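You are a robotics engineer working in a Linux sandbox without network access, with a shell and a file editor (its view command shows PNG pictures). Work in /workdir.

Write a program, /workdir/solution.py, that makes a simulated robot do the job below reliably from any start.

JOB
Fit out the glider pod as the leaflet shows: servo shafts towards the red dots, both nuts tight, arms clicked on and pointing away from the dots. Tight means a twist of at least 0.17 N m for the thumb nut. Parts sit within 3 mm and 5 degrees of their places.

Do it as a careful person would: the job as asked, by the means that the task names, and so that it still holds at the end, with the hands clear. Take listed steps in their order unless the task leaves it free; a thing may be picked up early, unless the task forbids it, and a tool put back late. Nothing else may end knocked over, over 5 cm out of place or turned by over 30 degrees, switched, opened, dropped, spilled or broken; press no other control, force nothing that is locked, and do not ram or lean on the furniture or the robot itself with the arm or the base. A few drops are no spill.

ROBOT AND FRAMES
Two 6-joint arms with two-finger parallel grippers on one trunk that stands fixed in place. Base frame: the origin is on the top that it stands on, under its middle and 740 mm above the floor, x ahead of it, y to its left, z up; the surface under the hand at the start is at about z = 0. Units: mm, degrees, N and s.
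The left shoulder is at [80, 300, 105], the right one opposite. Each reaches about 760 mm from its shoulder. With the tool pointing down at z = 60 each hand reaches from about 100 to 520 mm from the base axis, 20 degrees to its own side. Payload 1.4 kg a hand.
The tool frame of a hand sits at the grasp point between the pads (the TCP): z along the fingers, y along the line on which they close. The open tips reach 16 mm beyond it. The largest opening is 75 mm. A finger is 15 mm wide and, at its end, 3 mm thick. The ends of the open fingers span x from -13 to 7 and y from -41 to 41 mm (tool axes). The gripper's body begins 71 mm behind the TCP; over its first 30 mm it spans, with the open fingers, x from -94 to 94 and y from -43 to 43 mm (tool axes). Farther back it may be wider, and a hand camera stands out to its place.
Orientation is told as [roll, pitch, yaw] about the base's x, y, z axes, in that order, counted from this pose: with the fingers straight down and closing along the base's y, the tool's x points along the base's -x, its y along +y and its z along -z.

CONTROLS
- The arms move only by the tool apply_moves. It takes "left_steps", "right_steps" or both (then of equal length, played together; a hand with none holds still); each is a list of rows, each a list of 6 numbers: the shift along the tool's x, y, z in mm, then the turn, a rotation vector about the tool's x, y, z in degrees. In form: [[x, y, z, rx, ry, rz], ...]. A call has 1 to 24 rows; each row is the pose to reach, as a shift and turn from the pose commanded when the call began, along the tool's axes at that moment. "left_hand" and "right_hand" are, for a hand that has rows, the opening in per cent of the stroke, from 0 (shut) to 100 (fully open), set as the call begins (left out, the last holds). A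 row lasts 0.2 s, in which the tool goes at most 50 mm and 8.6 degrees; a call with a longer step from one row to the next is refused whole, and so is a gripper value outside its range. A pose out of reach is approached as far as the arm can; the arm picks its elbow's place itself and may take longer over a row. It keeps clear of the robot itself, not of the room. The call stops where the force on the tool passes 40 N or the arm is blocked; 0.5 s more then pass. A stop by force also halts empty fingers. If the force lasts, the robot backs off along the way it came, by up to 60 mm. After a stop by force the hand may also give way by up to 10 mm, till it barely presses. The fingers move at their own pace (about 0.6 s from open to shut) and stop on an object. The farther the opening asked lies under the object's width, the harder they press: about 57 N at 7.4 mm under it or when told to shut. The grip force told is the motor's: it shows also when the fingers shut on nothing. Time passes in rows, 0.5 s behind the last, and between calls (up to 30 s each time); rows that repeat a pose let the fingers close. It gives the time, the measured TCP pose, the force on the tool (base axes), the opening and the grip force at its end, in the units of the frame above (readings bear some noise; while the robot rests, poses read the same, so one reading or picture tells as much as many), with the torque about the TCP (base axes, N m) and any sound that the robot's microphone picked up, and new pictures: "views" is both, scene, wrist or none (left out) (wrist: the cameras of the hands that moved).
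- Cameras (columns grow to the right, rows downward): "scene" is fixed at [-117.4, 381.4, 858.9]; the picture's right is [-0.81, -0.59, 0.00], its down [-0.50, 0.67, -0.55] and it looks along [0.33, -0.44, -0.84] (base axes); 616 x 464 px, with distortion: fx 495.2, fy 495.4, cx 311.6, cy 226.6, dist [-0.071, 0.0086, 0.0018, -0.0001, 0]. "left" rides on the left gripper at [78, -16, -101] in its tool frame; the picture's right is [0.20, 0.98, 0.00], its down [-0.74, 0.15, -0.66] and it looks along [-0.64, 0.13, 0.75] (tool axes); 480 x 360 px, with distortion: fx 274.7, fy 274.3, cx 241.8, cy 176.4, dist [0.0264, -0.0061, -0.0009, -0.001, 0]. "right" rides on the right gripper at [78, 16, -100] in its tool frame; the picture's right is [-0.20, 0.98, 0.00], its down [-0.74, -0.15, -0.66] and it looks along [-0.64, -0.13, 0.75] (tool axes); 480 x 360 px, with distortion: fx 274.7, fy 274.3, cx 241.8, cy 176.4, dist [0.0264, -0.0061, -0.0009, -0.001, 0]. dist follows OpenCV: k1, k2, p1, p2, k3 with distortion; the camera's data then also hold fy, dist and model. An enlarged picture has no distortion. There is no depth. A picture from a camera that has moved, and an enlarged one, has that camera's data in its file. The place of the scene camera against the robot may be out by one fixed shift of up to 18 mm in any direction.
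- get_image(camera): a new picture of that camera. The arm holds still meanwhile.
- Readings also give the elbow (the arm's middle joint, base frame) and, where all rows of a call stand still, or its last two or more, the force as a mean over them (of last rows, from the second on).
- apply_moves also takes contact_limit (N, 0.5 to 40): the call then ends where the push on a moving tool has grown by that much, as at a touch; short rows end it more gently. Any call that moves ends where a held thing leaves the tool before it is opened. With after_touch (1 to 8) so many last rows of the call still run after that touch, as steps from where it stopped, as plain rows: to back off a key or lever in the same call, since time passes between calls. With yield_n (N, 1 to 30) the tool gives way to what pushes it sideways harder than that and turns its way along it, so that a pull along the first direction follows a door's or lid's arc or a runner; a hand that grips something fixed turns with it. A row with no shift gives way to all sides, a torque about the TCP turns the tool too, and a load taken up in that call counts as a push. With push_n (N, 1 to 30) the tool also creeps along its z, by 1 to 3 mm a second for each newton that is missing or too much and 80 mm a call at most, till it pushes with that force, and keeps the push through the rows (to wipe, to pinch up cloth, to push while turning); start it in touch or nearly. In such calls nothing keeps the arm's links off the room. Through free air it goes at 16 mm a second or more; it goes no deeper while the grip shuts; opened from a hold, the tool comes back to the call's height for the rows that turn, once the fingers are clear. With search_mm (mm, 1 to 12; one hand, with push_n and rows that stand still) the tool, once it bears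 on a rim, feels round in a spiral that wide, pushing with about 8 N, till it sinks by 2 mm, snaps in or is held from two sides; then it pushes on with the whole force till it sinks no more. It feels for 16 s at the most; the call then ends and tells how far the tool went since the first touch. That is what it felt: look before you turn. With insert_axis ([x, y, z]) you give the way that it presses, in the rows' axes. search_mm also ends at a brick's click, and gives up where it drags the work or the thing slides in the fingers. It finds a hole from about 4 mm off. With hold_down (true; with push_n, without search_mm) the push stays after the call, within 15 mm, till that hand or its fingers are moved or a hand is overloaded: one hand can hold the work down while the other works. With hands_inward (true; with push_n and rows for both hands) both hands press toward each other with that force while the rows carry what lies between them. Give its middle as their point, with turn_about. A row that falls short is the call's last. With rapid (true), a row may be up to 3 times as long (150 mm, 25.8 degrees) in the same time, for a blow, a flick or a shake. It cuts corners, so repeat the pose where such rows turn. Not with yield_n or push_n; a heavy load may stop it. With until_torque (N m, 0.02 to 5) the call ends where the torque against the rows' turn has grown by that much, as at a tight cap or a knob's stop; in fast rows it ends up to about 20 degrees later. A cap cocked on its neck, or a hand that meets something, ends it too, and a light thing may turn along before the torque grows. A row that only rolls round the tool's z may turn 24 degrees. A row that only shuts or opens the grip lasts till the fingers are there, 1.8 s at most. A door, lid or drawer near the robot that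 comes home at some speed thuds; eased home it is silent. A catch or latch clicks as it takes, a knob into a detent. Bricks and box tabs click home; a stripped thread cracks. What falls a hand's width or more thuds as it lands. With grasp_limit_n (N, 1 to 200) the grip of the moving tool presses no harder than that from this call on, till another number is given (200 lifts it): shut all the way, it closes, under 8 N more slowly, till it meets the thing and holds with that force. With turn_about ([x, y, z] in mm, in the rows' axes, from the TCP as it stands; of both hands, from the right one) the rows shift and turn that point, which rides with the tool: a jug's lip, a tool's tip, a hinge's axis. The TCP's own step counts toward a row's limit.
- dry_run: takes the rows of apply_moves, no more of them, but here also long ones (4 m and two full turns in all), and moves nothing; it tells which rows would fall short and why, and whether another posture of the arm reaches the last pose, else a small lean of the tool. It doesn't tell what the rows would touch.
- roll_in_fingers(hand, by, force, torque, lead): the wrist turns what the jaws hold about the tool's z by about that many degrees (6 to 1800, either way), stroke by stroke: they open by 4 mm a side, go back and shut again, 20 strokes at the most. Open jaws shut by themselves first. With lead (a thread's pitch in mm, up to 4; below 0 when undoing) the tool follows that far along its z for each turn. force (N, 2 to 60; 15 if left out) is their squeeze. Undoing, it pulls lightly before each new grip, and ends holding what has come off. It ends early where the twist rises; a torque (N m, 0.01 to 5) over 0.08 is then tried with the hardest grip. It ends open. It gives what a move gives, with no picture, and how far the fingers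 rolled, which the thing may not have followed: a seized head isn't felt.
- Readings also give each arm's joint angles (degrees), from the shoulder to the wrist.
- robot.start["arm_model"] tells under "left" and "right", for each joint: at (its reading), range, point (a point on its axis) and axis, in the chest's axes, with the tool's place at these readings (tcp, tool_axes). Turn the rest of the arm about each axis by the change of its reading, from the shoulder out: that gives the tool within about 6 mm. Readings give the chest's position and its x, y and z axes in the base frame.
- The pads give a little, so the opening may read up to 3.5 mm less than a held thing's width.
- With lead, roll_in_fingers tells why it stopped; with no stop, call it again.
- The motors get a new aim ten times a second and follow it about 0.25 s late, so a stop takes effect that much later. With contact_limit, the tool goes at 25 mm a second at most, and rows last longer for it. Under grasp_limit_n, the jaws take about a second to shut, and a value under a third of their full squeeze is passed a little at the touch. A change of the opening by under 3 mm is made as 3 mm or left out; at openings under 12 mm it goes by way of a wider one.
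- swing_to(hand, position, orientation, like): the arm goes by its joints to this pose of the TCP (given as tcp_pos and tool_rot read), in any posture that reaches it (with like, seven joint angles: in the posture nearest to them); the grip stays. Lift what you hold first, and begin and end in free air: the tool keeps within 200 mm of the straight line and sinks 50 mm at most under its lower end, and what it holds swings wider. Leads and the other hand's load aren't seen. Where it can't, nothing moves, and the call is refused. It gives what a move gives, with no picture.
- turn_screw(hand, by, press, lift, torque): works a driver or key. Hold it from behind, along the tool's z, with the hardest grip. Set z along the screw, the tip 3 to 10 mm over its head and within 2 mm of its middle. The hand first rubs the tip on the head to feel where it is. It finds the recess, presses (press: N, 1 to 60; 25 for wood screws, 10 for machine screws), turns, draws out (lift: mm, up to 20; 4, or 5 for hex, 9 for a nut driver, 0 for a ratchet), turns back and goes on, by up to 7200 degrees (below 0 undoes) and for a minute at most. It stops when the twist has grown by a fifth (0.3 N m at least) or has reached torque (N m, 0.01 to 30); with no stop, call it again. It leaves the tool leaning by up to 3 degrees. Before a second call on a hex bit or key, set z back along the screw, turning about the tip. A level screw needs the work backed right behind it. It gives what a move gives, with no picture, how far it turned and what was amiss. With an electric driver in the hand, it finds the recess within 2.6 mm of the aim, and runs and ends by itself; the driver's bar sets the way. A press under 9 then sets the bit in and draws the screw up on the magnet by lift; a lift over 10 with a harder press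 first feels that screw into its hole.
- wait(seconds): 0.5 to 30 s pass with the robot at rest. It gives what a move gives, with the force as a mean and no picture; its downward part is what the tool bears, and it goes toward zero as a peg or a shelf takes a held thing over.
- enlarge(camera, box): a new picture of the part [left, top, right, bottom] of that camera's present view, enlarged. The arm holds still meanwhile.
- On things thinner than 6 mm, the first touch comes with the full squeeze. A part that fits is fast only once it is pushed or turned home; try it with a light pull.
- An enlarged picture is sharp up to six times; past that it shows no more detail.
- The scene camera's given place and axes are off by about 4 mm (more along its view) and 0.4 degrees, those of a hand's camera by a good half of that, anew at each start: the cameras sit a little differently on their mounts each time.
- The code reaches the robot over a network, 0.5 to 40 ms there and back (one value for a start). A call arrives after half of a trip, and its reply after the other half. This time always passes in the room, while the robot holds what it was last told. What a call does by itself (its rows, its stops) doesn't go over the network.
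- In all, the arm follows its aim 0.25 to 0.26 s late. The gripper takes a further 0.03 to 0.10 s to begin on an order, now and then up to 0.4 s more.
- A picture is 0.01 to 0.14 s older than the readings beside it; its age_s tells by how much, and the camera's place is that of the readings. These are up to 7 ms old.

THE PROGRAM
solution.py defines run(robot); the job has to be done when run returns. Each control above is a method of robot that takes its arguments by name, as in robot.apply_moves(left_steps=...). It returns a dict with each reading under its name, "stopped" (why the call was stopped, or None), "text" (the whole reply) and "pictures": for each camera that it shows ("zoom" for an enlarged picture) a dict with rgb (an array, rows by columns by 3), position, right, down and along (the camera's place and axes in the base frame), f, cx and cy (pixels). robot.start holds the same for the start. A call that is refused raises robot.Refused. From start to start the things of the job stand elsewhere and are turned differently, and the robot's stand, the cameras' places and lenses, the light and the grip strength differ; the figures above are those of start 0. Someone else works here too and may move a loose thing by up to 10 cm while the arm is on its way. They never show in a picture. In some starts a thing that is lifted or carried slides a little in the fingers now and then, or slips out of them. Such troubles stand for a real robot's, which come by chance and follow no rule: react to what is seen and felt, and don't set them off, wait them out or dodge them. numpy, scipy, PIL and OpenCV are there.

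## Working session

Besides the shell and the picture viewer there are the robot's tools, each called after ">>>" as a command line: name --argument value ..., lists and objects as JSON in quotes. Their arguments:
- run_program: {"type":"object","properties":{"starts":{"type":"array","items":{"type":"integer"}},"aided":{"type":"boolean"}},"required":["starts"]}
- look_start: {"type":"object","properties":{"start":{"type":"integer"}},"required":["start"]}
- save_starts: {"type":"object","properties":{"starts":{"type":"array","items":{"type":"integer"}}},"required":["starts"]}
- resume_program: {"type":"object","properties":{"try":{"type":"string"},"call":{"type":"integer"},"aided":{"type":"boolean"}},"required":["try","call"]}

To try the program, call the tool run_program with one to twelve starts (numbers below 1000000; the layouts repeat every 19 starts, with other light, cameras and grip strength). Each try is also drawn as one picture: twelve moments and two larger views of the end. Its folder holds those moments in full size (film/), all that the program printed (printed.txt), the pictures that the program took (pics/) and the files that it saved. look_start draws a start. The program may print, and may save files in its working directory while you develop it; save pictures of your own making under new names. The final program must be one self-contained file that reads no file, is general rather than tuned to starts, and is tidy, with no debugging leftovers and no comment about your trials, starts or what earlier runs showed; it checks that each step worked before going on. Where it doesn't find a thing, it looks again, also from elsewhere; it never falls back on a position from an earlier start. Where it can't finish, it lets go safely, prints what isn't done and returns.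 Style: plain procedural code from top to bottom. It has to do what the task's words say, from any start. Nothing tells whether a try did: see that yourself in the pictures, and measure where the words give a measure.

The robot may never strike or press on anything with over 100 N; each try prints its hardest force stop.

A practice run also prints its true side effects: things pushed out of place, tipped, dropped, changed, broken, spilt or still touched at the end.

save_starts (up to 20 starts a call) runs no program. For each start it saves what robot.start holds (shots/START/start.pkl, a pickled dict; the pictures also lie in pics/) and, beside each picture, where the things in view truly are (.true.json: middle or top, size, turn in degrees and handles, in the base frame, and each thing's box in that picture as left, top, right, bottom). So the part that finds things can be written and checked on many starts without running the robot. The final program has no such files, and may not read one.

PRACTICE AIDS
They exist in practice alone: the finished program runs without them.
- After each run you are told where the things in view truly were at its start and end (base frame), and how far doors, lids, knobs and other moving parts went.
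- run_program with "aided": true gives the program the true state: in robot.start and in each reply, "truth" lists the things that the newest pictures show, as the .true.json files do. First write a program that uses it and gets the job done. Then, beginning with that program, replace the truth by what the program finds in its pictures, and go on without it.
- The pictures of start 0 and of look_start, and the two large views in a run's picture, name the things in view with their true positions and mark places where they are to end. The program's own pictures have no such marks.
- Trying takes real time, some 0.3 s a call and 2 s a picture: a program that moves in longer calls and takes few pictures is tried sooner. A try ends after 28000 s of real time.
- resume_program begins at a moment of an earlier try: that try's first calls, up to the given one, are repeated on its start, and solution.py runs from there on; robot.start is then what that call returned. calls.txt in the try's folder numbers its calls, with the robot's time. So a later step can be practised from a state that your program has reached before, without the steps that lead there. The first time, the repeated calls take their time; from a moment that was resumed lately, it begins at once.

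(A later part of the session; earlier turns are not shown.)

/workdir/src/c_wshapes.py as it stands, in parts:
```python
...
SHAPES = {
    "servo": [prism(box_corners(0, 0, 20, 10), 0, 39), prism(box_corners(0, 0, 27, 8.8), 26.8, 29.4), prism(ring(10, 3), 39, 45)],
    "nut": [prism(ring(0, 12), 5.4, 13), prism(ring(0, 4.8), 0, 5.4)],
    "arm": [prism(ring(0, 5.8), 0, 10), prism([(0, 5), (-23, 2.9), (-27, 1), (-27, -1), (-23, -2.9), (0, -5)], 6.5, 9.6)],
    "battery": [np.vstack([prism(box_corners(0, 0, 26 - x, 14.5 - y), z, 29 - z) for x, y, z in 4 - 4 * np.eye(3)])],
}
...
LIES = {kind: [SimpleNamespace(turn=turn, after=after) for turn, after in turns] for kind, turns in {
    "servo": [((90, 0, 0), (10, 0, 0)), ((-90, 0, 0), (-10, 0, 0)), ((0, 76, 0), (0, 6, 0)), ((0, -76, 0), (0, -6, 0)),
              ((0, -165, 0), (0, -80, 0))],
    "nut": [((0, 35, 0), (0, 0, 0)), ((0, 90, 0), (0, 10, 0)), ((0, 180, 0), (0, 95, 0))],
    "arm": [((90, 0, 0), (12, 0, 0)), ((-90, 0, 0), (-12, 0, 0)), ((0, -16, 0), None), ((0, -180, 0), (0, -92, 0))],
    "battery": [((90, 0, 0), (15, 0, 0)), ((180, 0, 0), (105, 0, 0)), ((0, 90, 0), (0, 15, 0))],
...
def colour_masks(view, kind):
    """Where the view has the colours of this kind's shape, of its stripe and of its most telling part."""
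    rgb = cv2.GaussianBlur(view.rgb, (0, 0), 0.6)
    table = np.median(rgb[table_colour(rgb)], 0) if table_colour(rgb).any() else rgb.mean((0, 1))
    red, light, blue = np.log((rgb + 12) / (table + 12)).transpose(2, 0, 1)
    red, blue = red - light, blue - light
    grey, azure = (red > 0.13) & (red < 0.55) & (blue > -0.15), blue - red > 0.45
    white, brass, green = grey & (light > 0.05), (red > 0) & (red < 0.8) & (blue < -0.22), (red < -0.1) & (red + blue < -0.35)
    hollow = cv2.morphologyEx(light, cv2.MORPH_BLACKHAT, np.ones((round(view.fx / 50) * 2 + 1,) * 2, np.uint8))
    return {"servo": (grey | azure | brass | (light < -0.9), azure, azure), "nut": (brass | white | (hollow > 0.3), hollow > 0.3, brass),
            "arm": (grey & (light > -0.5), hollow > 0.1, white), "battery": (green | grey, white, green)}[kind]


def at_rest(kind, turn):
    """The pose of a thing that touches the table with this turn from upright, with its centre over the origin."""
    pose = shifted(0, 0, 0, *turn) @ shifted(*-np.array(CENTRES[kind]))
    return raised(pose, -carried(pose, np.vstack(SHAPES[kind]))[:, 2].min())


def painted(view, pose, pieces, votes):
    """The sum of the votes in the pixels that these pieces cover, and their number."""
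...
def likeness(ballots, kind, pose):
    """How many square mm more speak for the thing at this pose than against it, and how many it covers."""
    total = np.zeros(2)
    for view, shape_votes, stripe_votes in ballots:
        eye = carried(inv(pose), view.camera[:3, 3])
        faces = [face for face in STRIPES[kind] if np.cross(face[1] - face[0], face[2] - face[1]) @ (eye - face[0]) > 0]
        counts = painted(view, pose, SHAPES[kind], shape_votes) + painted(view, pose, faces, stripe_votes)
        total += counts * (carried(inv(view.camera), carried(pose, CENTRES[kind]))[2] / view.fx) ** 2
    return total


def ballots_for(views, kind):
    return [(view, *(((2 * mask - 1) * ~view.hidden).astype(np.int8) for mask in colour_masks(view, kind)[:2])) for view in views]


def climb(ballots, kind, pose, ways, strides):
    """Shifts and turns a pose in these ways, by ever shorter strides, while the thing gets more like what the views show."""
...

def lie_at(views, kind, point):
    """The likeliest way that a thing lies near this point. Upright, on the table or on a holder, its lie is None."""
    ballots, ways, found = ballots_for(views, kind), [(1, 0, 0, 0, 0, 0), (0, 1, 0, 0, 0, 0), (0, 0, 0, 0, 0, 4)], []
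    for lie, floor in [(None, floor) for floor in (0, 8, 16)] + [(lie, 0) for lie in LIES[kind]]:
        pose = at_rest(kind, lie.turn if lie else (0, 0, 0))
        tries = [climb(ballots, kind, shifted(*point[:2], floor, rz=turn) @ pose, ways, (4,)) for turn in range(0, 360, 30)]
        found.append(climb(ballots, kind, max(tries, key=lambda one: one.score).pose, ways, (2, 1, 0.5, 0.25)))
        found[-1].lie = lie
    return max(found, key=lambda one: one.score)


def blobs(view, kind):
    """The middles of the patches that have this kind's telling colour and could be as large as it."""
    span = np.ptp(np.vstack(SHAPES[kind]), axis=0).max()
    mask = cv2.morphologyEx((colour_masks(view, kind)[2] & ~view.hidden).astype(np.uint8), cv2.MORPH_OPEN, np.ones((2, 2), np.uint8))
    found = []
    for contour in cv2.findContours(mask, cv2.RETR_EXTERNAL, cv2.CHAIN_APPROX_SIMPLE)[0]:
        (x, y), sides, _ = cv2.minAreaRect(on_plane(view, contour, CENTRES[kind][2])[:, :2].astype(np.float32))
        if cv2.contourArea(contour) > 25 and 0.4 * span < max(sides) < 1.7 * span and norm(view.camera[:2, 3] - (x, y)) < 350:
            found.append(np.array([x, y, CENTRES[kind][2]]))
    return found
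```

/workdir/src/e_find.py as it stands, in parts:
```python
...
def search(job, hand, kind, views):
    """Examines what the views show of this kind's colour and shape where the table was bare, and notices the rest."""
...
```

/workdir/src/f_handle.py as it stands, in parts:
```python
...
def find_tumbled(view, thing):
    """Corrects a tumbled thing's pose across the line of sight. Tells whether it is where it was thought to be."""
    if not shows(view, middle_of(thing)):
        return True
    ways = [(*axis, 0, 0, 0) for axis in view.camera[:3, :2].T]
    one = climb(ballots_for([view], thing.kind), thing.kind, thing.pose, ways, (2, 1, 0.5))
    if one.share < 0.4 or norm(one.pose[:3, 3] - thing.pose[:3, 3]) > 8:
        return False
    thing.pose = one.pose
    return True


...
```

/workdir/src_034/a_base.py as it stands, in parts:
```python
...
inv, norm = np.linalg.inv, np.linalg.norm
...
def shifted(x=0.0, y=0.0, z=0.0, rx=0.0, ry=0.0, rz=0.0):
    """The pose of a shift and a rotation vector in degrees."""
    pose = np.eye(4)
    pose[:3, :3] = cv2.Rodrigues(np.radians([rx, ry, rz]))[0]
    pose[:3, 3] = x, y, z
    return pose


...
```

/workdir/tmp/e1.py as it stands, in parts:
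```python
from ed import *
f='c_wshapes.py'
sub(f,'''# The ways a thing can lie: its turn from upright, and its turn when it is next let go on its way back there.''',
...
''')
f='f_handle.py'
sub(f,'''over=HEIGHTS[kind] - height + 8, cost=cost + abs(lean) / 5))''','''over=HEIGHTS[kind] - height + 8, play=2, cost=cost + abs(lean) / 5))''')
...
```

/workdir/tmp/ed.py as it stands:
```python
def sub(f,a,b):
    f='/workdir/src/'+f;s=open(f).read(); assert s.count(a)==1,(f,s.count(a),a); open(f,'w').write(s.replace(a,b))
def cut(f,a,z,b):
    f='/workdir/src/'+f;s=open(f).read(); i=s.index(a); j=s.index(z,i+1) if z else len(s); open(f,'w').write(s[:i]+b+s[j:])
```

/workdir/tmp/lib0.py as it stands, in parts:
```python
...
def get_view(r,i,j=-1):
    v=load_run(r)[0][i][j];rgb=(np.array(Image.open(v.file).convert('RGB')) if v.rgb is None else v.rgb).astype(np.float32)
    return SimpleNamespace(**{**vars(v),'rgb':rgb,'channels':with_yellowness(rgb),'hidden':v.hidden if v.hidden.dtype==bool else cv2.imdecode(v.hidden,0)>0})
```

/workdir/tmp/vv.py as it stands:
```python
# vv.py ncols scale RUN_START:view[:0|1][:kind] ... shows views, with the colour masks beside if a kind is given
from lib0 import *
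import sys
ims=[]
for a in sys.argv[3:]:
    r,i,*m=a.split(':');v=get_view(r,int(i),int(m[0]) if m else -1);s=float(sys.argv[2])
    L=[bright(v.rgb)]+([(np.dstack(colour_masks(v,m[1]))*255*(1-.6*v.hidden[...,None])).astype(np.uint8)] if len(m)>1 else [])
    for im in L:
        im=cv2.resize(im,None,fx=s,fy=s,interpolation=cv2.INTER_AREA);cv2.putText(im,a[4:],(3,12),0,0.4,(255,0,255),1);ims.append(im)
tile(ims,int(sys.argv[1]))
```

>>> run_program --starts '[114,117,140,141,146]' --aided true

```text
start 114: the program ran to its end; ended at 769 s after 773 calls; force stops 0; side effects: none; picture: runs/035_start114/film.png
truly, at the start (base frame, mm): standard servo middle [398.0, -132.0, 23.0], turned -71.0 degrees; standard servo middle [329.0, 180.0, 23.0], turned -80.0 degrees; clamp frame middle [314.0, -85.0, 18.0], turned -90.0 degrees; receiver battery middle [245.0, 281.0, 15.0], turned -135.0 degrees; servo arm middle [182.0, -243.0, 21.0], turned -90.0 degrees; servo arm middle [234.0, -243.0, 21.0], turned -90.0 degrees; servo arm middle [286.0, -243.0, 21.0], turned -90.0 degrees; thumb nut middle [404.0, -300.0, 7.0], turned 134.0 degrees; thumb nut middle [226.0, -365.0, 7.0], turned -72.0 degrees; top spar middle [294.0, 343.0, 15.0], turned 0.0 degrees; top spar middle [294.0, 374.0, 15.0], turned 0.0 degrees; trailing edge strip middle [294.0, 405.0, 18.0], turned 0.0 degrees; leading edge strip middle [294.0, 436.0, 20.0], turned 0.0 degrees; slotted spar middle [294.0, 467.0, 19.0], turned 0.0 degrees; slotted spar middle [294.0, 498.0, 19.0], turned 0.0 degrees; glider leaflet middle [543.0, -30.0, 133.0], turned -90.0 degrees
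truly, at the end (base frame, mm): standard servo middle [329.0, 180.0, 23.0], turned -80.0 degrees; standard servo middle [324.0, 120.0, 23.0], turned 137.0 degrees; clamp frame middle [314.0, -85.0, 18.0], turned -90.0 degrees; servo arm middle [182.0, -243.0, 21.0], turned -90.0 degrees; servo arm middle [234.0, -243.0, 21.0], turned -90.0 degrees; servo arm middle [425.0, -364.0, 3.0], turned 178.0 degrees; thumb nut middle [493.0, 260.0, 7.0], turned -162.0 degrees; thumb nut middle [226.0, -365.0, 7.0], turned -72.0 degrees; top spar middle [294.0, 374.0, 15.0], turned 0.0 degrees; trailing edge strip middle [294.0, 405.0, 18.0], turned 0.0 degrees; top spar middle [294.0, 343.0, 15.0], turned 0.0 degrees; leading edge strip middle [294.0, 436.0, 20.0], turned 0.0 degrees; slotted spar middle [294.0, 467.0, 19.0], turned 0.0 degrees; slotted spar middle [294.0, 498.0, 19.0], turned 0.0 degrees
The pod is fitted out.

start 117: the program ran to its end; ended at 1499 s after 1090 calls; force stops 0; side effects: none; picture: runs/035_start117/film.png
truly, at the start (base frame, mm): standard servo middle [152.0, 159.0, 23.0], turned -113.0 degrees; standard servo middle [307.0, 97.0, 23.0], turned 35.0 degrees; standard servo middle [401.0, -82.0, 23.0], turned 45.0 degrees; clamp frame middle [314.0, -185.0, 18.0], turned -90.0 degrees; receiver battery middle [289.0, -37.0, 15.0], turned 66.0 degrees; servo arm middle [182.0, -343.0, 21.0], turned -90.0 degrees; servo arm middle [234.0, -343.0, 21.0], turned -90.0 degrees; servo arm middle [286.0, -343.0, 21.0], turned -90.0 degrees; thumb nut middle [241.0, -278.0, 7.0], turned -135.0 degrees; thumb nut middle [380.0, -350.0, 7.0], turned -139.0 degrees; trailing edge strip middle [294.0, 305.0, 18.0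], turned 0.0 degrees; top spar middle [294.0, 274.0, 15.0], turned 0.0 degrees; leading edge strip middle [294.0, 336.0, 20.0], turned 0.0 degrees; top spar middle [294.0, 243.0, 15.0], turned 0.0 degrees; slotted spar middle [294.0, 367.0, 19.0], turned 0.0 degrees; slotted spar middle [294.0, 398.0, 19.0], turned 0.0 degrees
truly, at the end (base frame, mm): standard servo middle [309.0, 89.0, 23.0], turned 31.0 degrees; standard servo middle [401.0, -82.0, 23.0], turned 45.0 degrees; clamp frame middle [314.0, -185.0, 18.0], turned -90.0 degrees; receiver battery middle [289.0, -37.0, 15.0], turned 66.0 degrees; servo arm middle [182.0, -343.0, 21.0], turned -90.0 degrees; servo arm middle [234.0, -343.0, 21.0], turned -90.0 degrees; servo arm middle [404.0, 81.0, 4.0], turned -112.0 degrees; thumb nut middle [241.0, -278.0, 7.0], turned -135.0 degrees; thumb nut middle [411.0, -384.0, 7.0], turned 13.0 degrees; slotted spar middle [294.0, 367.0, 19.0], turned 0.0 degrees; slotted spar middle [294.0, 398.0, 19.0], turned 0.0 degrees; leading edge strip middle [294.0, 336.0, 20.0], turned 0.0 degrees; trailing edge strip middle [294.0, 305.0, 18.0], turned 0.0 degrees; top spar middle [294.0, 274.0, 15.0], turned 0.0 degrees; top spar middle [294.0, 243.0, 15.0], turned 0.0 degrees; wing joiner rod middle [367.0, 525.0, 24.0], turned -90.0 degrees
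The pod is fitted out.

start 140: the program ran to its end; ended at 1170 s after 957 calls; force stops 0; side effects: none; picture: runs/035_start140/film.png
truly, at the start (base frame, mm): standard servo middle [303.0, 262.0, 23.0], turned -162.0 degrees; standard servo middle [482.0, 133.0, 23.0], turned -111.0 degrees; standard servo middle [389.0, 95.0, 23.0], turned -35.0 degrees; clamp frame middle [414.0, -85.0, 18.0], turned -90.0 degrees; receiver battery middle [496.0, -5.0, 15.0], turned -110.0 degrees; servo arm middle [282.0, -243.0, 21.0], turned -90.0 degrees; servo arm middle [334.0, -243.0, 21.0], turned -90.0 degrees; servo arm middle [386.0, -243.0, 21.0], turned -90.0 degrees; thumb nut middle [496.0, -155.0, 7.0], turned -139.0 degrees; thumb nut middle [357.0, -166.0, 7.0], turned -6.0 degrees; top spar middle [394.0, 343.0, 15.0], turned 0.0 degrees; top spar middle [394.0, 374.0, 15.0], turned 0.0 degrees; trailing edge strip middle [394.0, 405.0, 18.0], turned 0.0 degrees; leading edge strip middle [394.0, 436.0, 20.0], turned 0.0 degrees; slotted spar middle [394.0, 467.0, 19.0], turned 0.0 degrees; slotted spar middle [394.0, 498.0, 19.0], turned 0.0 degrees
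truly, at the end (base frame, mm): standard servo middle [303.0, 262.0, 23.0], turned -162.0 degrees; standard servo middle [482.0, 133.0, 23.0], turned -111.0 degrees; standard servo middle [389.0, 95.0, 23.0], turned -35.0 degrees; clamp frame middle [414.0, -85.0, 18.0], turned -90.0 degrees; receiver battery middle [496.0, -5.0, 15.0], turned -110.0 degrees; servo arm middle [282.0, -243.0, 21.0], turned -90.0 degrees; servo arm middle [334.0, -243.0, 21.0], turned -90.0 degrees; servo arm middle [471.0, -334.0, 5.0], turned -96.0 degrees; thumb nut middle [496.0, -155.0, 7.0], turned -139.0 degrees; thumb nut middle [421.0, 242.0, 7.0], turned 158.0 degrees; top spar middle [394.0, 374.0, 15.0], turned 0.0 degrees; trailing edge strip middle [394.0, 405.0, 18.0], turned 0.0 degrees; top spar middle [394.0, 343.0, 15.0], turned 0.0 degrees; leading edge strip middle [394.0, 436.0, 20.0], turned 0.0 degrees; slotted spar middle [394.0, 467.0, 19.0], turned 0.0 degrees; slotted spar middle [394.0, 498.0, 19.0], turned 0.0 degrees
The pod is fitted out.

start 141: the program ran to its end; ended at 1272 s after 1216 calls; force stops 0; side effects: none; picture: runs/035_start141/film.png
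truly, at the start (base frame, mm): standard servo middle [490.0, -164.0, 23.0], turned -151.0 degrees; standard servo middle [367.0, 82.0, 23.0], turned 112.0 degrees; standard servo middle [461.0, 178.0, 23.0], turned -161.0 degrees; clamp frame middle [414.0, -185.0, 18.0], turned -90.0 degrees; receiver battery middle [482.0, -291.0, 15.0], turned -88.0 degrees; servo arm middle [282.0, -343.0, 21.0], turned -90.0 degrees; servo arm middle [334.0, -343.0, 21.0], turned -90.0 degrees; servo arm middle [386.0, -343.0, 21.0], turned -90.0 degrees; thumb nut middle [104.0, -134.0, 7.0], turned 0.0 degrees; trailing edge strip middle [394.0, 305.0, 18.0], turned 0.0 degrees; top spar middle [394.0, 274.0, 15.0], turned 0.0 degrees; leading edge strip middle [394.0, 336.0, 20.0], turned 0.0 degrees; top spar middle [394.0, 243.0, 15.0], turned 0.0 degrees; slotted spar middle [394.0, 367.0, 19.0], turned 0.0 degrees; slotted spar middle [394.0, 398.0, 19.0], turned 0.0 degrees; wing joiner rod middle [467.0, 525.0, 24.0], turned -90.0 degrees
truly, at the end (base frame, mm): standard servo middle [490.0, -164.0, 23.0], turned -151.0 degrees; standard servo middle [367.0, 82.0, 23.0], turned 112.0 degrees; standard servo middle [461.0, 178.0, 23.0], turned -161.0 degrees; clamp frame middle [414.0, -185.0, 18.0], turned -90.0 degrees; receiver battery middle [482.0, -291.0, 15.0], turned -88.0 degrees; servo arm middle [282.0, -343.0, 21.0], turned -90.0 degrees; servo arm middle [451.0, 2.0, 5.0], turned 173.0 degrees; servo arm middle [386.0, -343.0, 21.0], turned -90.0 degrees; thumb nut middle [232.0, 213.0, 7.0], turned -126.0 degrees; thumb nut middle [205.0, -477.0, 7.0], turned 158.0 degrees; slotted spar middle [394.0, 367.0, 19.0], turned 0.0 degrees; leading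 edge strip middle [394.0, 336.0, 20.0], turned 0.0 degrees; slotted spar middle [394.0, 398.0, 19.0], turned 0.0 degrees; trailing edge strip middle [394.0, 305.0, 18.0], turned 0.0 degrees; top spar middle [394.0, 274.0, 15.0], turned 0.0 degrees; top spar middle [394.0, 243.0, 15.0], turned 0.0 degrees
The pod is fitted out.

start 146: the program ran to its end; ended at 1615 s after 1603 calls; force stops 0; side effects: none; picture: runs/035_start146/film.png
truly, at the start (base frame, mm): standard servo middle [323.0, 294.0, 23.0], turned 1.0 degrees; standard servo middle [389.0, 197.0, 23.0], turned -15.0 degrees; clamp frame middle [414.0, -35.0, 18.0], turned -90.0 degrees; receiver battery middle [452.0, 181.0, 15.0], turned 108.0 degrees; servo arm middle [282.0, -193.0, 21.0], turned -90.0 degrees; servo arm middle [334.0, -193.0, 21.0], turned -90.0 degrees; servo arm middle [386.0, -193.0, 21.0], turned -90.0 degrees; thumb nut middle [411.0, -247.0, 15.0], turned 14.0 degrees; thumb nut middle [336.0, -123.0, 7.0], turned 151.0 degrees; top spar middle [394.0, 393.0, 15.0], turned 0.0 degrees; top spar middle [394.0, 424.0, 15.0], turned 0.0 degrees; trailing edge strip middle [394.0, 455.0, 18.0], turned 0.0 degrees; leading edge strip middle [394.0, 486.0, 20.0], turned 0.0 degrees; slotted spar middle [394.0, 517.0, 19.0], turned 0.0 degrees; slotted spar middle [394.0, 548.0, 19.0], turned 0.0 degrees; glider leaflet middle [638.0, 34.0, 133.0], turned -89.0 degrees
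truly, at the end (base frame, mm): standard servo middle [323.0, 294.0, 23.0], turned 1.0 degrees; standard servo middle [480.0, 20.0, 23.0], turned -157.0 degrees; standard servo middle [389.0, 197.0, 23.0], turned -15.0 degrees; clamp frame middle [414.0, -35.0, 18.0], turned -90.0 degrees; receiver battery middle [452.0, 181.0, 15.0], turned 108.0 degrees; servo arm middle [282.0, -193.0, 21.0], turned -90.0 degrees; servo arm middle [334.0, -193.0, 21.0], turned -90.0 degrees; servo arm middle [273.0, -319.0, 5.0], turned 96.0 degrees; thumb nut middle [411.0, -247.0, 15.0], turned 14.0 degrees; thumb nut middle [120.0, -146.0, 12.0], turned 179.0 degrees; top spar middle [394.0, 393.0, 15.0], turned 0.0 degrees; top spar middle [394.0, 424.0, 15.0], turned 0.0 degrees; trailing edge strip middle [394.0, 455.0, 18.0], turned 0.0 degrees; leading edge strip middle [394.0, 486.0, 20.0], turned 0.0 degrees; slotted spar middle [394.0, 517.0, 19.0], turned 0.0 degrees; slotted spar middle [394.0, 548.0, 19.0], turned 0.0 degrees
The pod is fitted out.
```

```bash
cd /workdir; for s in 114 117 140 141 146; do echo "== $s"; python tmp/sd.py 035_$s | cut -c1-900; done
```

```text
== 114
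|a#130R/11/0 OK |a#177R/11/0 OK |a#220R/11/0 OK 
DROP X[v62 0,-16 93 t16] |a#270R/11/0 T OK 
DROP X[v70 0,-16 95 t16] |a#316R/11/0 T OK X[v80 0,-16 97 t16] |n#454R/24/0 r |n#582L/24/0 OK 
DROP X[v94 up 97 t0] |n#638L/24/0 OK 
DROP X[v104 0,35 96 t39] |n#689L/24/15 T p X[v111 up 97 t0] |n#730L/24/0 OK 
DROP X[v119 up 99 t0]
== 117
|a#133R/11/0 OK 
DROP X[v44 up 59 t16] |a#181L/11/-12 r PICK! X[v52 up 82 t16] |a#223L/11/0 PICK! |a#254L/11/12 OK 
DROP X[v69 90,0 62 t90] |a#311L/11/0 PICK! |a#328L/10/15 M TUMB!v74 PICK! X[v80 90,0 63 t90] |a#360L/10/15 M p X[v87 90,0 83 t90] |a#410L/33/42 T TUMB!v89 PICK! X[v95 90,0 87 t90] |a#445L/33/50 T TUMB!v96 PICK! X[v102 90,0 83 t90] |a#476L/33/42 T TUMB!v104 PICK! X[v110 90,0 82 t90] |a#511L/33/50 T TUMB!v111 PICK! X[v117 90,0 82 t90] |a#542L/33/42 T TUMB!v119 PICK! X[v125 90,0 82 t90] |a#577L/33/50 T TUMB!v126 PICK! X[v132 90,0 83 t90] |a#608L/33/42 T TUMB!v134 PICK! X[v140 90,0 85 t90] |a#643L/33/50 T TUMB!v141 PICK! X[v147 90,0 83 t90] |a#674L/33/42 T p X[v154 up 82 t6] |a#716L/11/34 PICK! X[v161 up 79 t6] |a#745R/11/34 PICK! X[v168 up 87 t6] FAILED(arm the arm doesn't go into its p) |n#809R/24/0 OK 
DROP X[v178 up 91 t180] |n#861R/24/0 OK 
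DROP X[v187 0,180 89 t180] |n#908R/24/50 T p X[v195 0,90 83 t90] |n#954R/24/-15 M p X[v202 0,90 92 t90] |n#998R/24/-34 T p X[v209 up 94 t0] |n#1041R/24/0 OK 
DROP X[v218 up 95 t0]
== 140
|a#124R/11/0 OK 
DROP X[v45 0,-16 90 t179] |a#174R/11/0 T PICK! p X[v55 0,-16 90 t179] |a#224R/11/12 T PICK! p X[v65 0,-16 90 t179] |a#274R/11/0 T PICK! p X[v75 0,-180 84 t179] X[v78 up 96 t0] |a#337R/11/0 M p X[v85 0,-180 83 t179] |a#380R/11/42 T p X[v93 0,-180 82 t179] |a#430R/11/15 M p X[v100 0,-16 89 t179] Survey X[v111 up 14 t0] Survey FAILED(arm no arm is to be found within) |n#647R/24/0 r |n#773L/24/0 OK 
DROP X[v166 up 95 t0] |n#821L/24/0 OK 
DROP X[v175 0,35 94 t39] |n#867L/24/-15 T p X[v182 up 96 t0] |n#909L/24/0 OK 
DROP X[v191 up 95 t0]
== 141
|a#123R/11/0 OK 
DROP X[v44 up 82 t179] |a#172R/11/12 PICK! X[v51 up 82 t179] |a#205R/11/24 PICK! X[v59 up 83 t179] |a#242R/11/12 PICK! X[v66 up 83 t179] |a#274R/11/34 PICK! X[v73 up 83 t179] |a#306R/11/24 PICK! X[v81 0,-16 79 t179] |a#343R/11/0 T PICK! p X[v91 up 81 t179] |a#396R/11/12 PICK! X[v98 0,-16 81 t179] |a#427R/11/0 T PICK! X[v105 up 75 t179] |a#466R/11/24 PICK! X[v112 up 79 t179] |a#499R/11/34 PICK! X[v119 0,-180 84 t179] |a#532L/33/25 M PICK! X[v128 0,-180 83 t179] |a#574R/11/15 M p X[v135 up 79 t179] |a#618R/11/12 PICK! X[v142 up 79 t179] |a#649R/11/24 PICK! X[v150 up 80 t179] FAILED(arm the arm doesn't go into its p) |n#861L/24/0 OK 
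DROP X[v159 up 92 t0] |n#911L/24/34 r |n#1032L/24/0 OK 
DROP X[v173 0,90 96 t90] |n#1082L/24/0 M p X[v180 0,90 94 t90] |n#1124L/24/50 T p X[v187 up 97 t0] |n#1166L/24/0 OK 
DROP X[v196 0,180 89 t180]
== 146
|a#119R/11/12 OK 
DROP X[v44 up 83 t16] X[v47 up 00 t0] X[v50 up 92 t0] |a#201R/11/12 OK 
DROP X[v59 -90,0 68 t90] |a#314R/11/12 PICK! |a#397R/10/0 M p X[v70 -90,0 70 t90] |a#447R/33/-34 T p X[v78 up 69 t0] |a#495L/11/-24 r PICK! X[v85 up 90 t0] Survey FAILED(arm no arm is to be found within) |n#691R/24/0 r |n#811L/24/0 OK 
DROP X[v147 0,180 98 t180] |n#862L/24/0 M p X[v154 0,180 96 t180] |n#906L/24/50 T TUMB!v155 PICK! X[v161 0,180 99 t180] |n#939L/24/0 M p X[v168 0,180 96 t180] |n#1003L/24/0 M p X[v175 0,180 96 t180] |n#1056L/24/-34 T p X[v182 0,90 96 t90] |n#1139R/13/0 M p X[v189 0,90 94 t90] |n#1225L/13/0 M p X[v196 0,90 93 t90] |n#1270R/24/50 T p X[v203 up 99 t0] |n#1408L/24/0 OK X[v212 up 97 t0] |n#1547L/24/0 OK 
DROP X[v222 0,90 96 t90]
```

```bash
cd /workdir/tmp && OMP_NUM_THREADS=1 python vv.py 6 0.5 035_140:43:1:arm 035_140:44:1:arm 035_140:45:1:arm 035_141:42:1:arm 035_141:43:1:arm 035_141:44:1:arm 035_117:42:1:arm 035_117:43:1:arm 035_117:44:1:arm 035_117:85:1:arm 035_117:87:1:arm 035_117:89:1:arm 035_146:42:1:arm 035_146:44:1:arm 035_146:78:1:arm
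```

```text
(no output)
```

View /workdir/tmp/a.png

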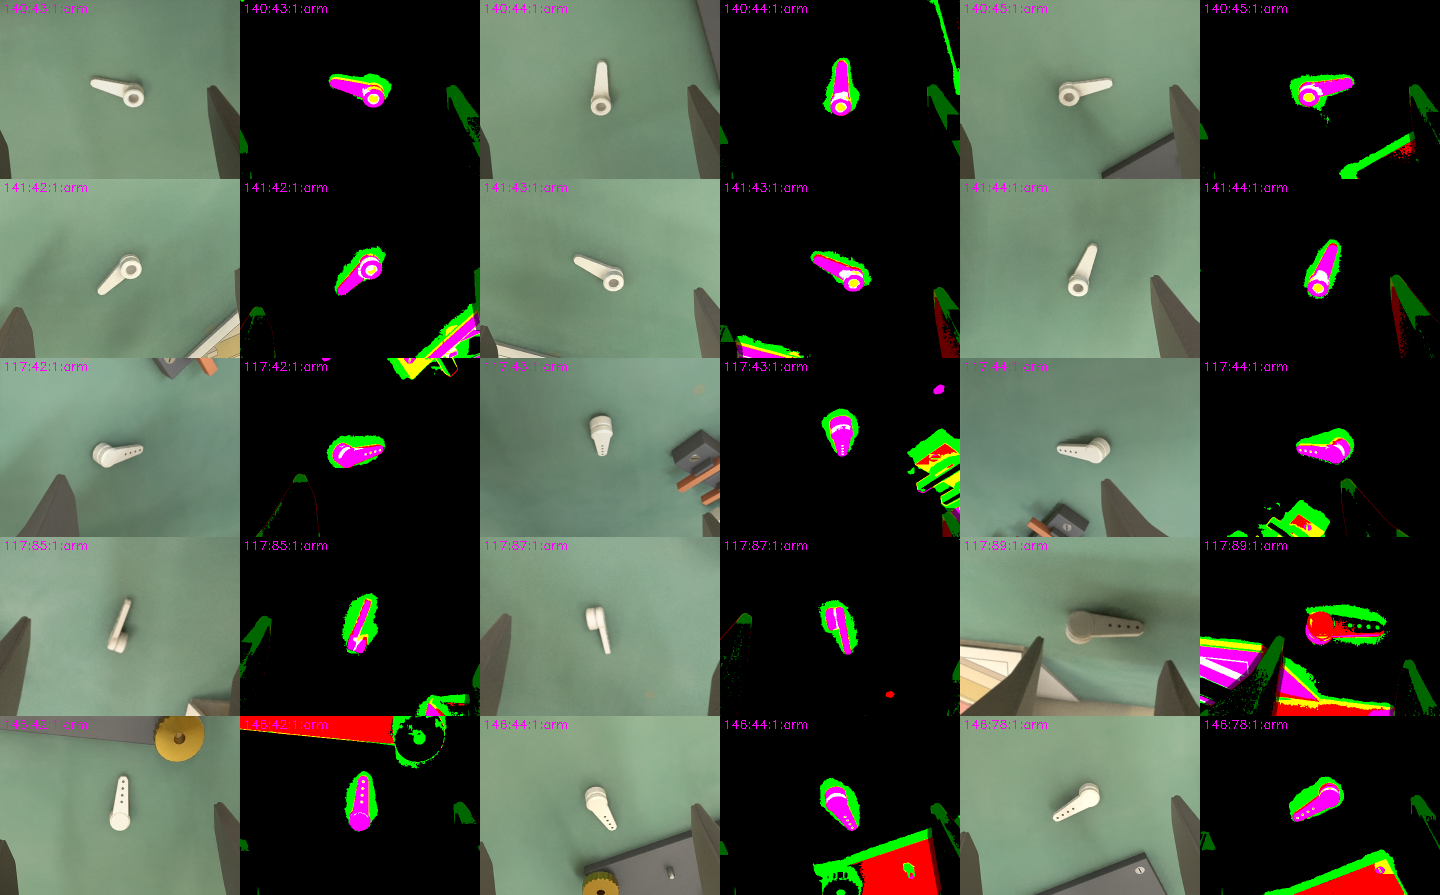

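```bash
cd /workdir && grep -n -A14 "WAY #380" runs/035_start140/log.txt | cut -c1-200; grep -n -A12 "WAY #716" runs/035_start117/log.txt | cut -c1-200;  grep -n -A22 "WAY #495" runs/035_start146/log.txt | cut -c1-250; grep -n -A12 "WAY #181" runs/035_start117/log.txt | cut -c1-200; cd tmp;  OMP_NUM_THREADS=1 python vv.py 4 0.7 035_140:86:1 035_140:87:1 035_140:87:0 035_140:93:1 035_117:154:1 035_117:155:0 035_146:79:0 035_146:85:0
```

```text
120:WAY #380 arm right 11.60 42 False [ 392.22 -369.87   10.  ] 84.00 TURN
121-  #383 near True [  1.8  21.4 103.7  61.2 132.1 103.2] [-1.29 -0.46 -1.4  -0.23 -0.05  0.11] F [ 1.  -0.4  1.5] M [0.05 0.12 0.03] w 29.10 0.00 t 494.80
122-    tumbled v86 True [-1.85  0.17  2.25]
123-    shut dz 2.12 [-1.42  1.57 -1.25] 11.30
124-  #390 pick True  F [-0.1 -1.2 -0.8] M [ 0.   -0.02  0.01] w 11.30 58.20 t 499.60
125-  low 19 18 17 17 16 15 14 31 32 34 18
126-  #397 swung  F [-4.4  5.7  9.7] M [-0.79 -0.13 -0.13] w 19.70 0.00 t 511.90
127-  #402 put False at [ 465. -277.   27.]  F [2.  1.1 1.7] M [-0.13 -0.03 -0.01] w 23.60 0.10 t 515.10
128-    lie search 2 arm (0, -180, 0) sh 0.91 at [ 467. -322.   10.]
129-    lie examine 3 arm (0, -180, 0) sh 0.82 at [ 467. -324.   10.]
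130-  EXAM #428 v93 arm [ 467.07 -330.42    3.  ] (0, -180, 0) sh 0.82 at [ 467. -324.   10.] true ([470.0, -339.0, 5.0], 180.0, 179)
131-  around [('servo', 472, 138, 1), ('servo', 378, 102, 2), ('servo', 290, 267, 2), ('battery', 488, 3, 3), ('nut', 494, -147, -2), ('nut', 353, -161, -2), ('arm', 339, -239, 16), ('arm', 287, -238,
132-CK 428
133-WAY #430 arm right 11.60 15 False [ 466.79 -323.93   10.  ] 92.00 MOVE
134-  #433 near True [ -4.   32.   82.7  62.8 105.3  86.4] [-2.08  1.25 -3.42 -0.33  0.17  0.06] F [ 1.8 -0.7  1.2] M [0.02 0.1  0.02] w 29.90 0.00 t 561.20
222:WAY #716 arm left 11.60 34 True [423.86  71.96   2.46] -25.64 
223-    v155 find_again sh 0.94 17 [ 0.52 -1.28  1.15 -0.   -0.   -0.  ]
224-    v155 find_again sh 0.94 17 [ 0.52 -1.29  1.15 -0.   -0.   -0.  ]
225-  #720 pick False  F [ 0.6 -1.3  0.4] M [0.   0.01 0.03] w 31.30 0.00 t 1009.20
226-    lie search 2 arm up sh 0.18 at [319.  70.  16.]
227-    lie search 3 arm up sh 0.88 at [425.  72.   0.]
228-    lie examine 3 arm up sh 0.79 at [425.  72.   0.]
229-    v159 examine sh 0.49 74 [-0.74 -0.27  2.64  0.   -0.01 -0.76]
230-    v159 examine sh 0.15 22 [ 0.54 -0.24  4.52 -0.    0.    0.01]
231-  EXAM #745 v161 arm [417.67  75.81   7.  ] up sh 0.79 at [425.  72.   0.] true ([404.0, 81.0, 4.0], -112.0, 6)
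232-  around [('servo', 321, 99, 2), ('servo', 403, -86, 0), ('battery', 292, -35, 2), ('servo', 169, 170, 4), ('nut', 366, -357, -2), ('arm', 229, -340, 17), ('arm', 177, -337, 16), ('frame', 310, -1
233-CK 745
234-WAY #745 arm right 11.60 34 True [424.08  72.13   2.64] -26.76 
101:WAY #495 arm left 11.60 -24 False [ 292.05 -174.62   -2.21] -175.66 
102-    v79 find_again sh 0.21 20 [-2.07 -2.96 -0.4   0.   -0.    0.18]
103-    v79 find_again sh 0.20 19 [-2.24 -3.13 -0.42  0.   -0.   -0.41]
104-  #500 pick False  F [-0.2  3.  -0.7] M [-0.01  0.01 -0.01] w 31.70 0.00 t 545.60
105-    lie search 3 arm up sh 0.96 at [ 283. -184.   16.]
106-    lie examine 3 arm up sh 0.90 at [ 283. -184.   16.]
107-    v83 examine sh 0.62 93 [-0.57  1.08  1.03  0.    0.01  0.52]
108-    v83 examine sh 0.18 27 [ 0.59 -0.84  1.79  0.   -0.   -1.93]
109-  EXAM #527 v85 arm [ 274.92 -184.21   23.  ] up sh 0.90 at [ 283. -184.   16.] true ([282.0, -193.0, 21.0], -90.0, 0)
110-  around [('servo', 391, 200, 2), ('servo', 328, 299, 0), ('battery', 454, 184, 2), ('battery?', 446, 483, 0), ('servo', 475, 22, 2), ('frame', 410, -31, 17), ('nut', 401, -247, 3), ('arm', 335, -186, 16), ('nut', 330, -118, -2), ('arm', 283, -18
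111-CK 527
112-  survey left
113-  survey right
114-  survey left
115-  survey right
116-  survey left
117-  survey right
118-FAILED arm no arm is to be found within reach
119-WAY #691 nut right 24 0 False [ 330.48 -117.91   -2.  ] 42.54 
120-    v134 find_again sh 0.75 66 [-1.54  1.45  5.26 -0.    0.   -0.01]
121-    v134 find_again sh 0.73 64 [-1.55  1.4   5.1  -0.    0.   -0.01]
122-    v134 find_again sh 0.73 64 [ 0.66  1.4   2.67 -0.    0.   -0.  ]
123-  #696 near True [ 26.5  18.7 102.8  57.   89.8  59.1] [-2.41  2.02 -1.   -0.15 -0.32  0.32] F [3.9 1.3 1.3] M [ 0.    0.02 -0.01] w 43.90 0.00 t 843.90
31:WAY #181 arm left 11.60 -12 False [460.04 159.52   1.55] -145.84 
32-    v45 find_again sh 0.83 83 [-2.33  4.05  7.08  0.   -0.    8.68]
33-    v45 find_again sh 0.83 83 [-2.32  4.06  7.06  0.   -0.    8.68]
34-    v45 find_again sh 0.84 84 [-0.86 -0.5   6.1   0.   -0.   -0.86]
35-  #189 near True [  28.5   28.2   91.4   59.7   99.9 -104.8] [ 0.36  0.41 -2.1  -0.14 -0.24  0.26] F [ 2.7 -0.2  1.6] M [-0.03  0.08 -0.02] w 31.30 0.10 t 269.60
36-    v46 find_again sh 0.79 79 [-0.84  1.05  1.14  0.   -0.    0.67]
37-    v46 find_again sh 0.79 79 [-0.84  1.05  1.13  0.   -0.    0.63]
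38-    v46 find_again sh 0.80 80 [-1.44 -0.91  7.34  0.   -0.   -0.26]
39-    shut dz 0.20 [ 1.08  0.76 -1.13] 0.00
40-  #197 pick False  F [-1.2  0.8 -1.5] M [-0.04 -0.03  0.03] w 32.00 0.10 t 276.20
41-    lie search 3 arm up sh 0.86 at [478. 161.   0.]
42-    lie examine 3 arm up sh 0.82 at [477. 161.   0.]
43-    v50 examine sh 0.41 62 [ 0.07 -0.5   2.2  -0.    0.    1.5 ]
```

View /workdir/tmp/a.png

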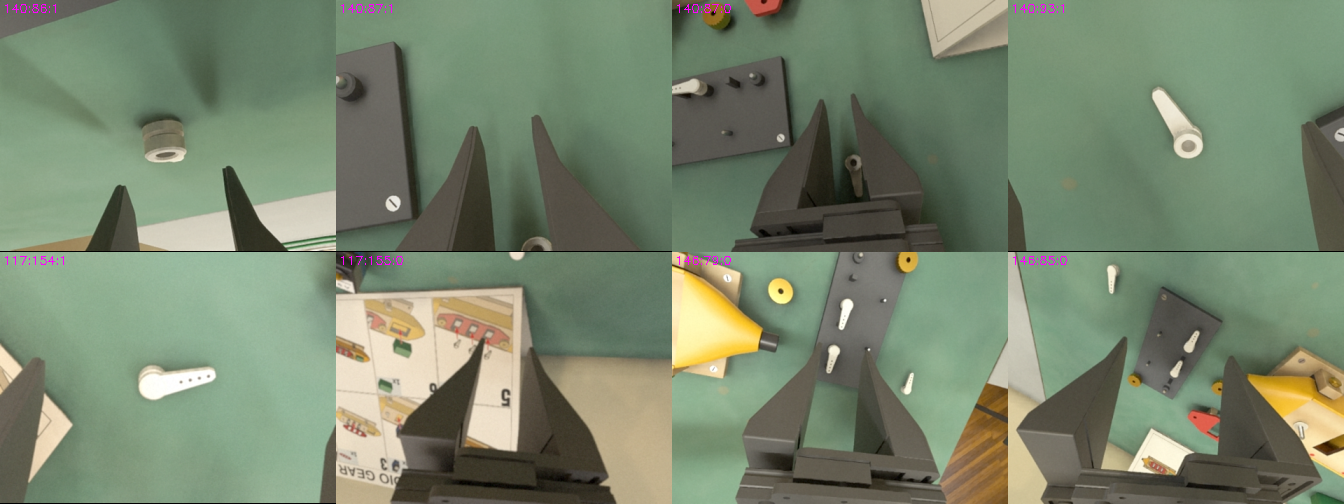

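```bash
cd /workdir/tmp && cat > t_lie2.py <<'EOF'
from lib0 import *
import re,sys
kinds=sys.argv[1].split(',');tot=ok=0
for r in sys.argv[2:]:
    n=3;seen=[];out=[]
    for l in open('/workdir/runs/%s/log.txt'%r.replace('_','_start')):
        m=re.match(r'\s+lie examine (\d)',l)
        if m: n=int(m[1])
        m=re.search(r'EXAM #\d+ v(\d+) (\w+) \[(.*?)\].* true \(\[(.*?)\], (\S+), (\S+)\)',l)
        if not m or m[2] not in kinds: continue
        p=np.array(m[3].split(),float);tp=np.array(m[4].split(','),float);tt=float(m[6])
        if norm(p[:2]-tp[:2])>30 or tp[2]>(12 if m[2]=='arm' else 40) or sum(norm(tp-q)<3 for q in seen)>=1: continue
        seen.append(tp);i=int(m[1])
        try: views=[get_view(r,k,1) for k in range(i-n+1,i+1)]
        except Exception as e: continue
        one=lie_at(views,m[2],p);t=0 if one.lie is None else norm(one.lie.turn)
        good=abs(t-tt)<8;tot+=1;ok+=good
        out.append('%sv%d:%s%d/%d:%02d'%('' if good else '**',i,m[2][0],t,tt,one.share*100))
    print(r,' '.join(out),flush=True)
print(ok,tot)
EOF
cat > e2.py <<'EOF'
from ed import *
f='c_wshapes.py'
sub(f,'"arm": (grey & (light > -0.5), hollow > 0.1, white)','"arm": (grey & (light > -1.2), hollow > 0.15, white)')
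sub(f,'counts = painted(view, pose, SHAPES[kind], shape_votes) + painted(view, pose, faces, stripe_votes)','counts = painted(view, pose, SHAPES[kind], shape_votes) + 2 * painted(view, pose, faces, stripe_votes)')
cut(f,'def lie_at','def blobs','''def aligned(ballot, kind, pose):
    """Shifts a pose across one view's line of sight, to where that view shows the thing."""
    return climb([ballot], kind, pose, [(*axis, 0, 0, 0) for axis in ballot[0].camera[:3, :2].T], (2, 1, 0.5))


def lie_at(views, kind, point):
    """The likeliest way that a thing lies on the table near this point. Upright, its lie is None."""
    ballots, ways, found = ballots_for(views, kind), [(1, 0, 0, 0, 0, 0), (0, 1, 0, 0, 0, 0), (0, 0, 0, 0, 0, 4)], []
    for lie in [None] + LIES[kind]:
        pose = at_rest(kind, lie.turn if lie else (0, 0, 0))
        tries = [climb(ballots, kind, shifted(*point[:2], rz=turn) @ pose, ways, (4,)) for turn in range(0, 360, 30)]
        pose = climb(ballots, kind, max(tries, key=lambda one: one.score).pose, ways, (2, 1, 0.5, 0.25)).pose
        singly = [aligned(ballot, kind, pose) for ballot in ballots]   # the views' places disagree by some mm
        found.append(SimpleNamespace(pose=pose, lie=lie, score=sum(one.score for one in singly),
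                                     share=np.mean([one.share for one in singly])))
    return max(found, key=lambda one: one.score)


''')
f='f_handle.py'
sub(f,'''    ways = [(*axis, 0, 0, 0) for axis in view.camera[:3, :2].T]
    one = climb(ballots_for([view], thing.kind), thing.kind, thing.pose, ways, (2, 1, 0.5))
''','''    one = aligned(ballots_for([view], thing.kind)[0], thing.kind, thing.pose)
''')
EOF
python e2.py; export OMP_NUM_THREADS=1; (time python t_lie2.py arm,nut,servo,battery 035_114 035_117 035_140 035_141 035_146 > o1.txt 2>&1 &  python t_lie2.py arm,nut,servo,battery 034_140 034_117 034_141 034_144 > o2.txt 2>&1; wait); cat o1.txt o2.txt
```

```text
035_114 v62:a16/16:99 v70:a16/16:99 v94:n0/0:98 v104:n35/39:95 v111:n0/0:98 v119:n0/0:98
035_117 v44:a16/16:99 v52:a16/16:99 v69:a90/90:90 v87:a90/90:95 v154:a0/6:98 v178:n180/180:98 v187:n180/180:92 v195:n90/90:86 v202:n90/90:94 v209:n0/0:97 v218:n0/0:97
035_140 v45:a180/179:99 v65:a180/179:99 v85:a180/179:99 v93:a180/179:99 v100:a180/179:99 v166:n0/0:98 v175:n35/39:94 v182:n0/0:97 v191:n0/0:98
035_141 v44:a180/179:97 v91:a180/179:97 v105:a180/179:97 v135:a180/179:98 v159:n0/0:92 v173:n90/90:94 v180:n90/90:96 v187:n0/0:98 v196:n180/180:91
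035_146 v44:a16/16:99 v59:a90/90:87 v70:a90/90:85 v78:a0/0:99 v147:n180/180:98 v154:n180/180:98 v175:n180/180:95 v182:n90/90:95 v189:n90/90:95 v196:n90/90:92 v203:n0/0:98 v222:n90/90:95
47 47
034_140 
034_117 v57:s90/90:84 v60:s76/74:69 v67:s90/90:84 v74:s0/0:66 v88:s76/74:77 v95:s0/0:54 v104:s90/90:86 v111:s90/90:85 v118:s0/0:57 v161:n0/0:92 v170:n0/0:93 v189:a90/90:89 v231:a90/90:96 v269:a90/90:89 v420:a90/90:90 v509:a90/90:89 v529:b0/0:66 **v538:b180/90:60 v552:b90/90:55 v585:b0/0:79
034_141 v44:s165/164:63 v62:s90/90:81 v79:s0/0:68 v100:s90/90:85 v111:s0/0:74 v227:n180/180:94 v234:n180/180:97
034_144 v44:s0/0:59 v60:s90/90:84 v77:s90/90:84 v84:s0/0:69 v379:a180/179:99 v417:a180/179:98 v427:a180/179:99 v450:a180/179:98 v476:a180/179:99 v486:a180/179:98 v499:a180/179:99 v509:a180/179:98 v528:a180/179:99 v541:a180/179:99 v586:a16/16:99 v602:a16/16:99 v635:a16/16:99 v810:b0/0:79
44 45
real	0m50.839s
user	0m50.534s
sys	0m0.108s
```

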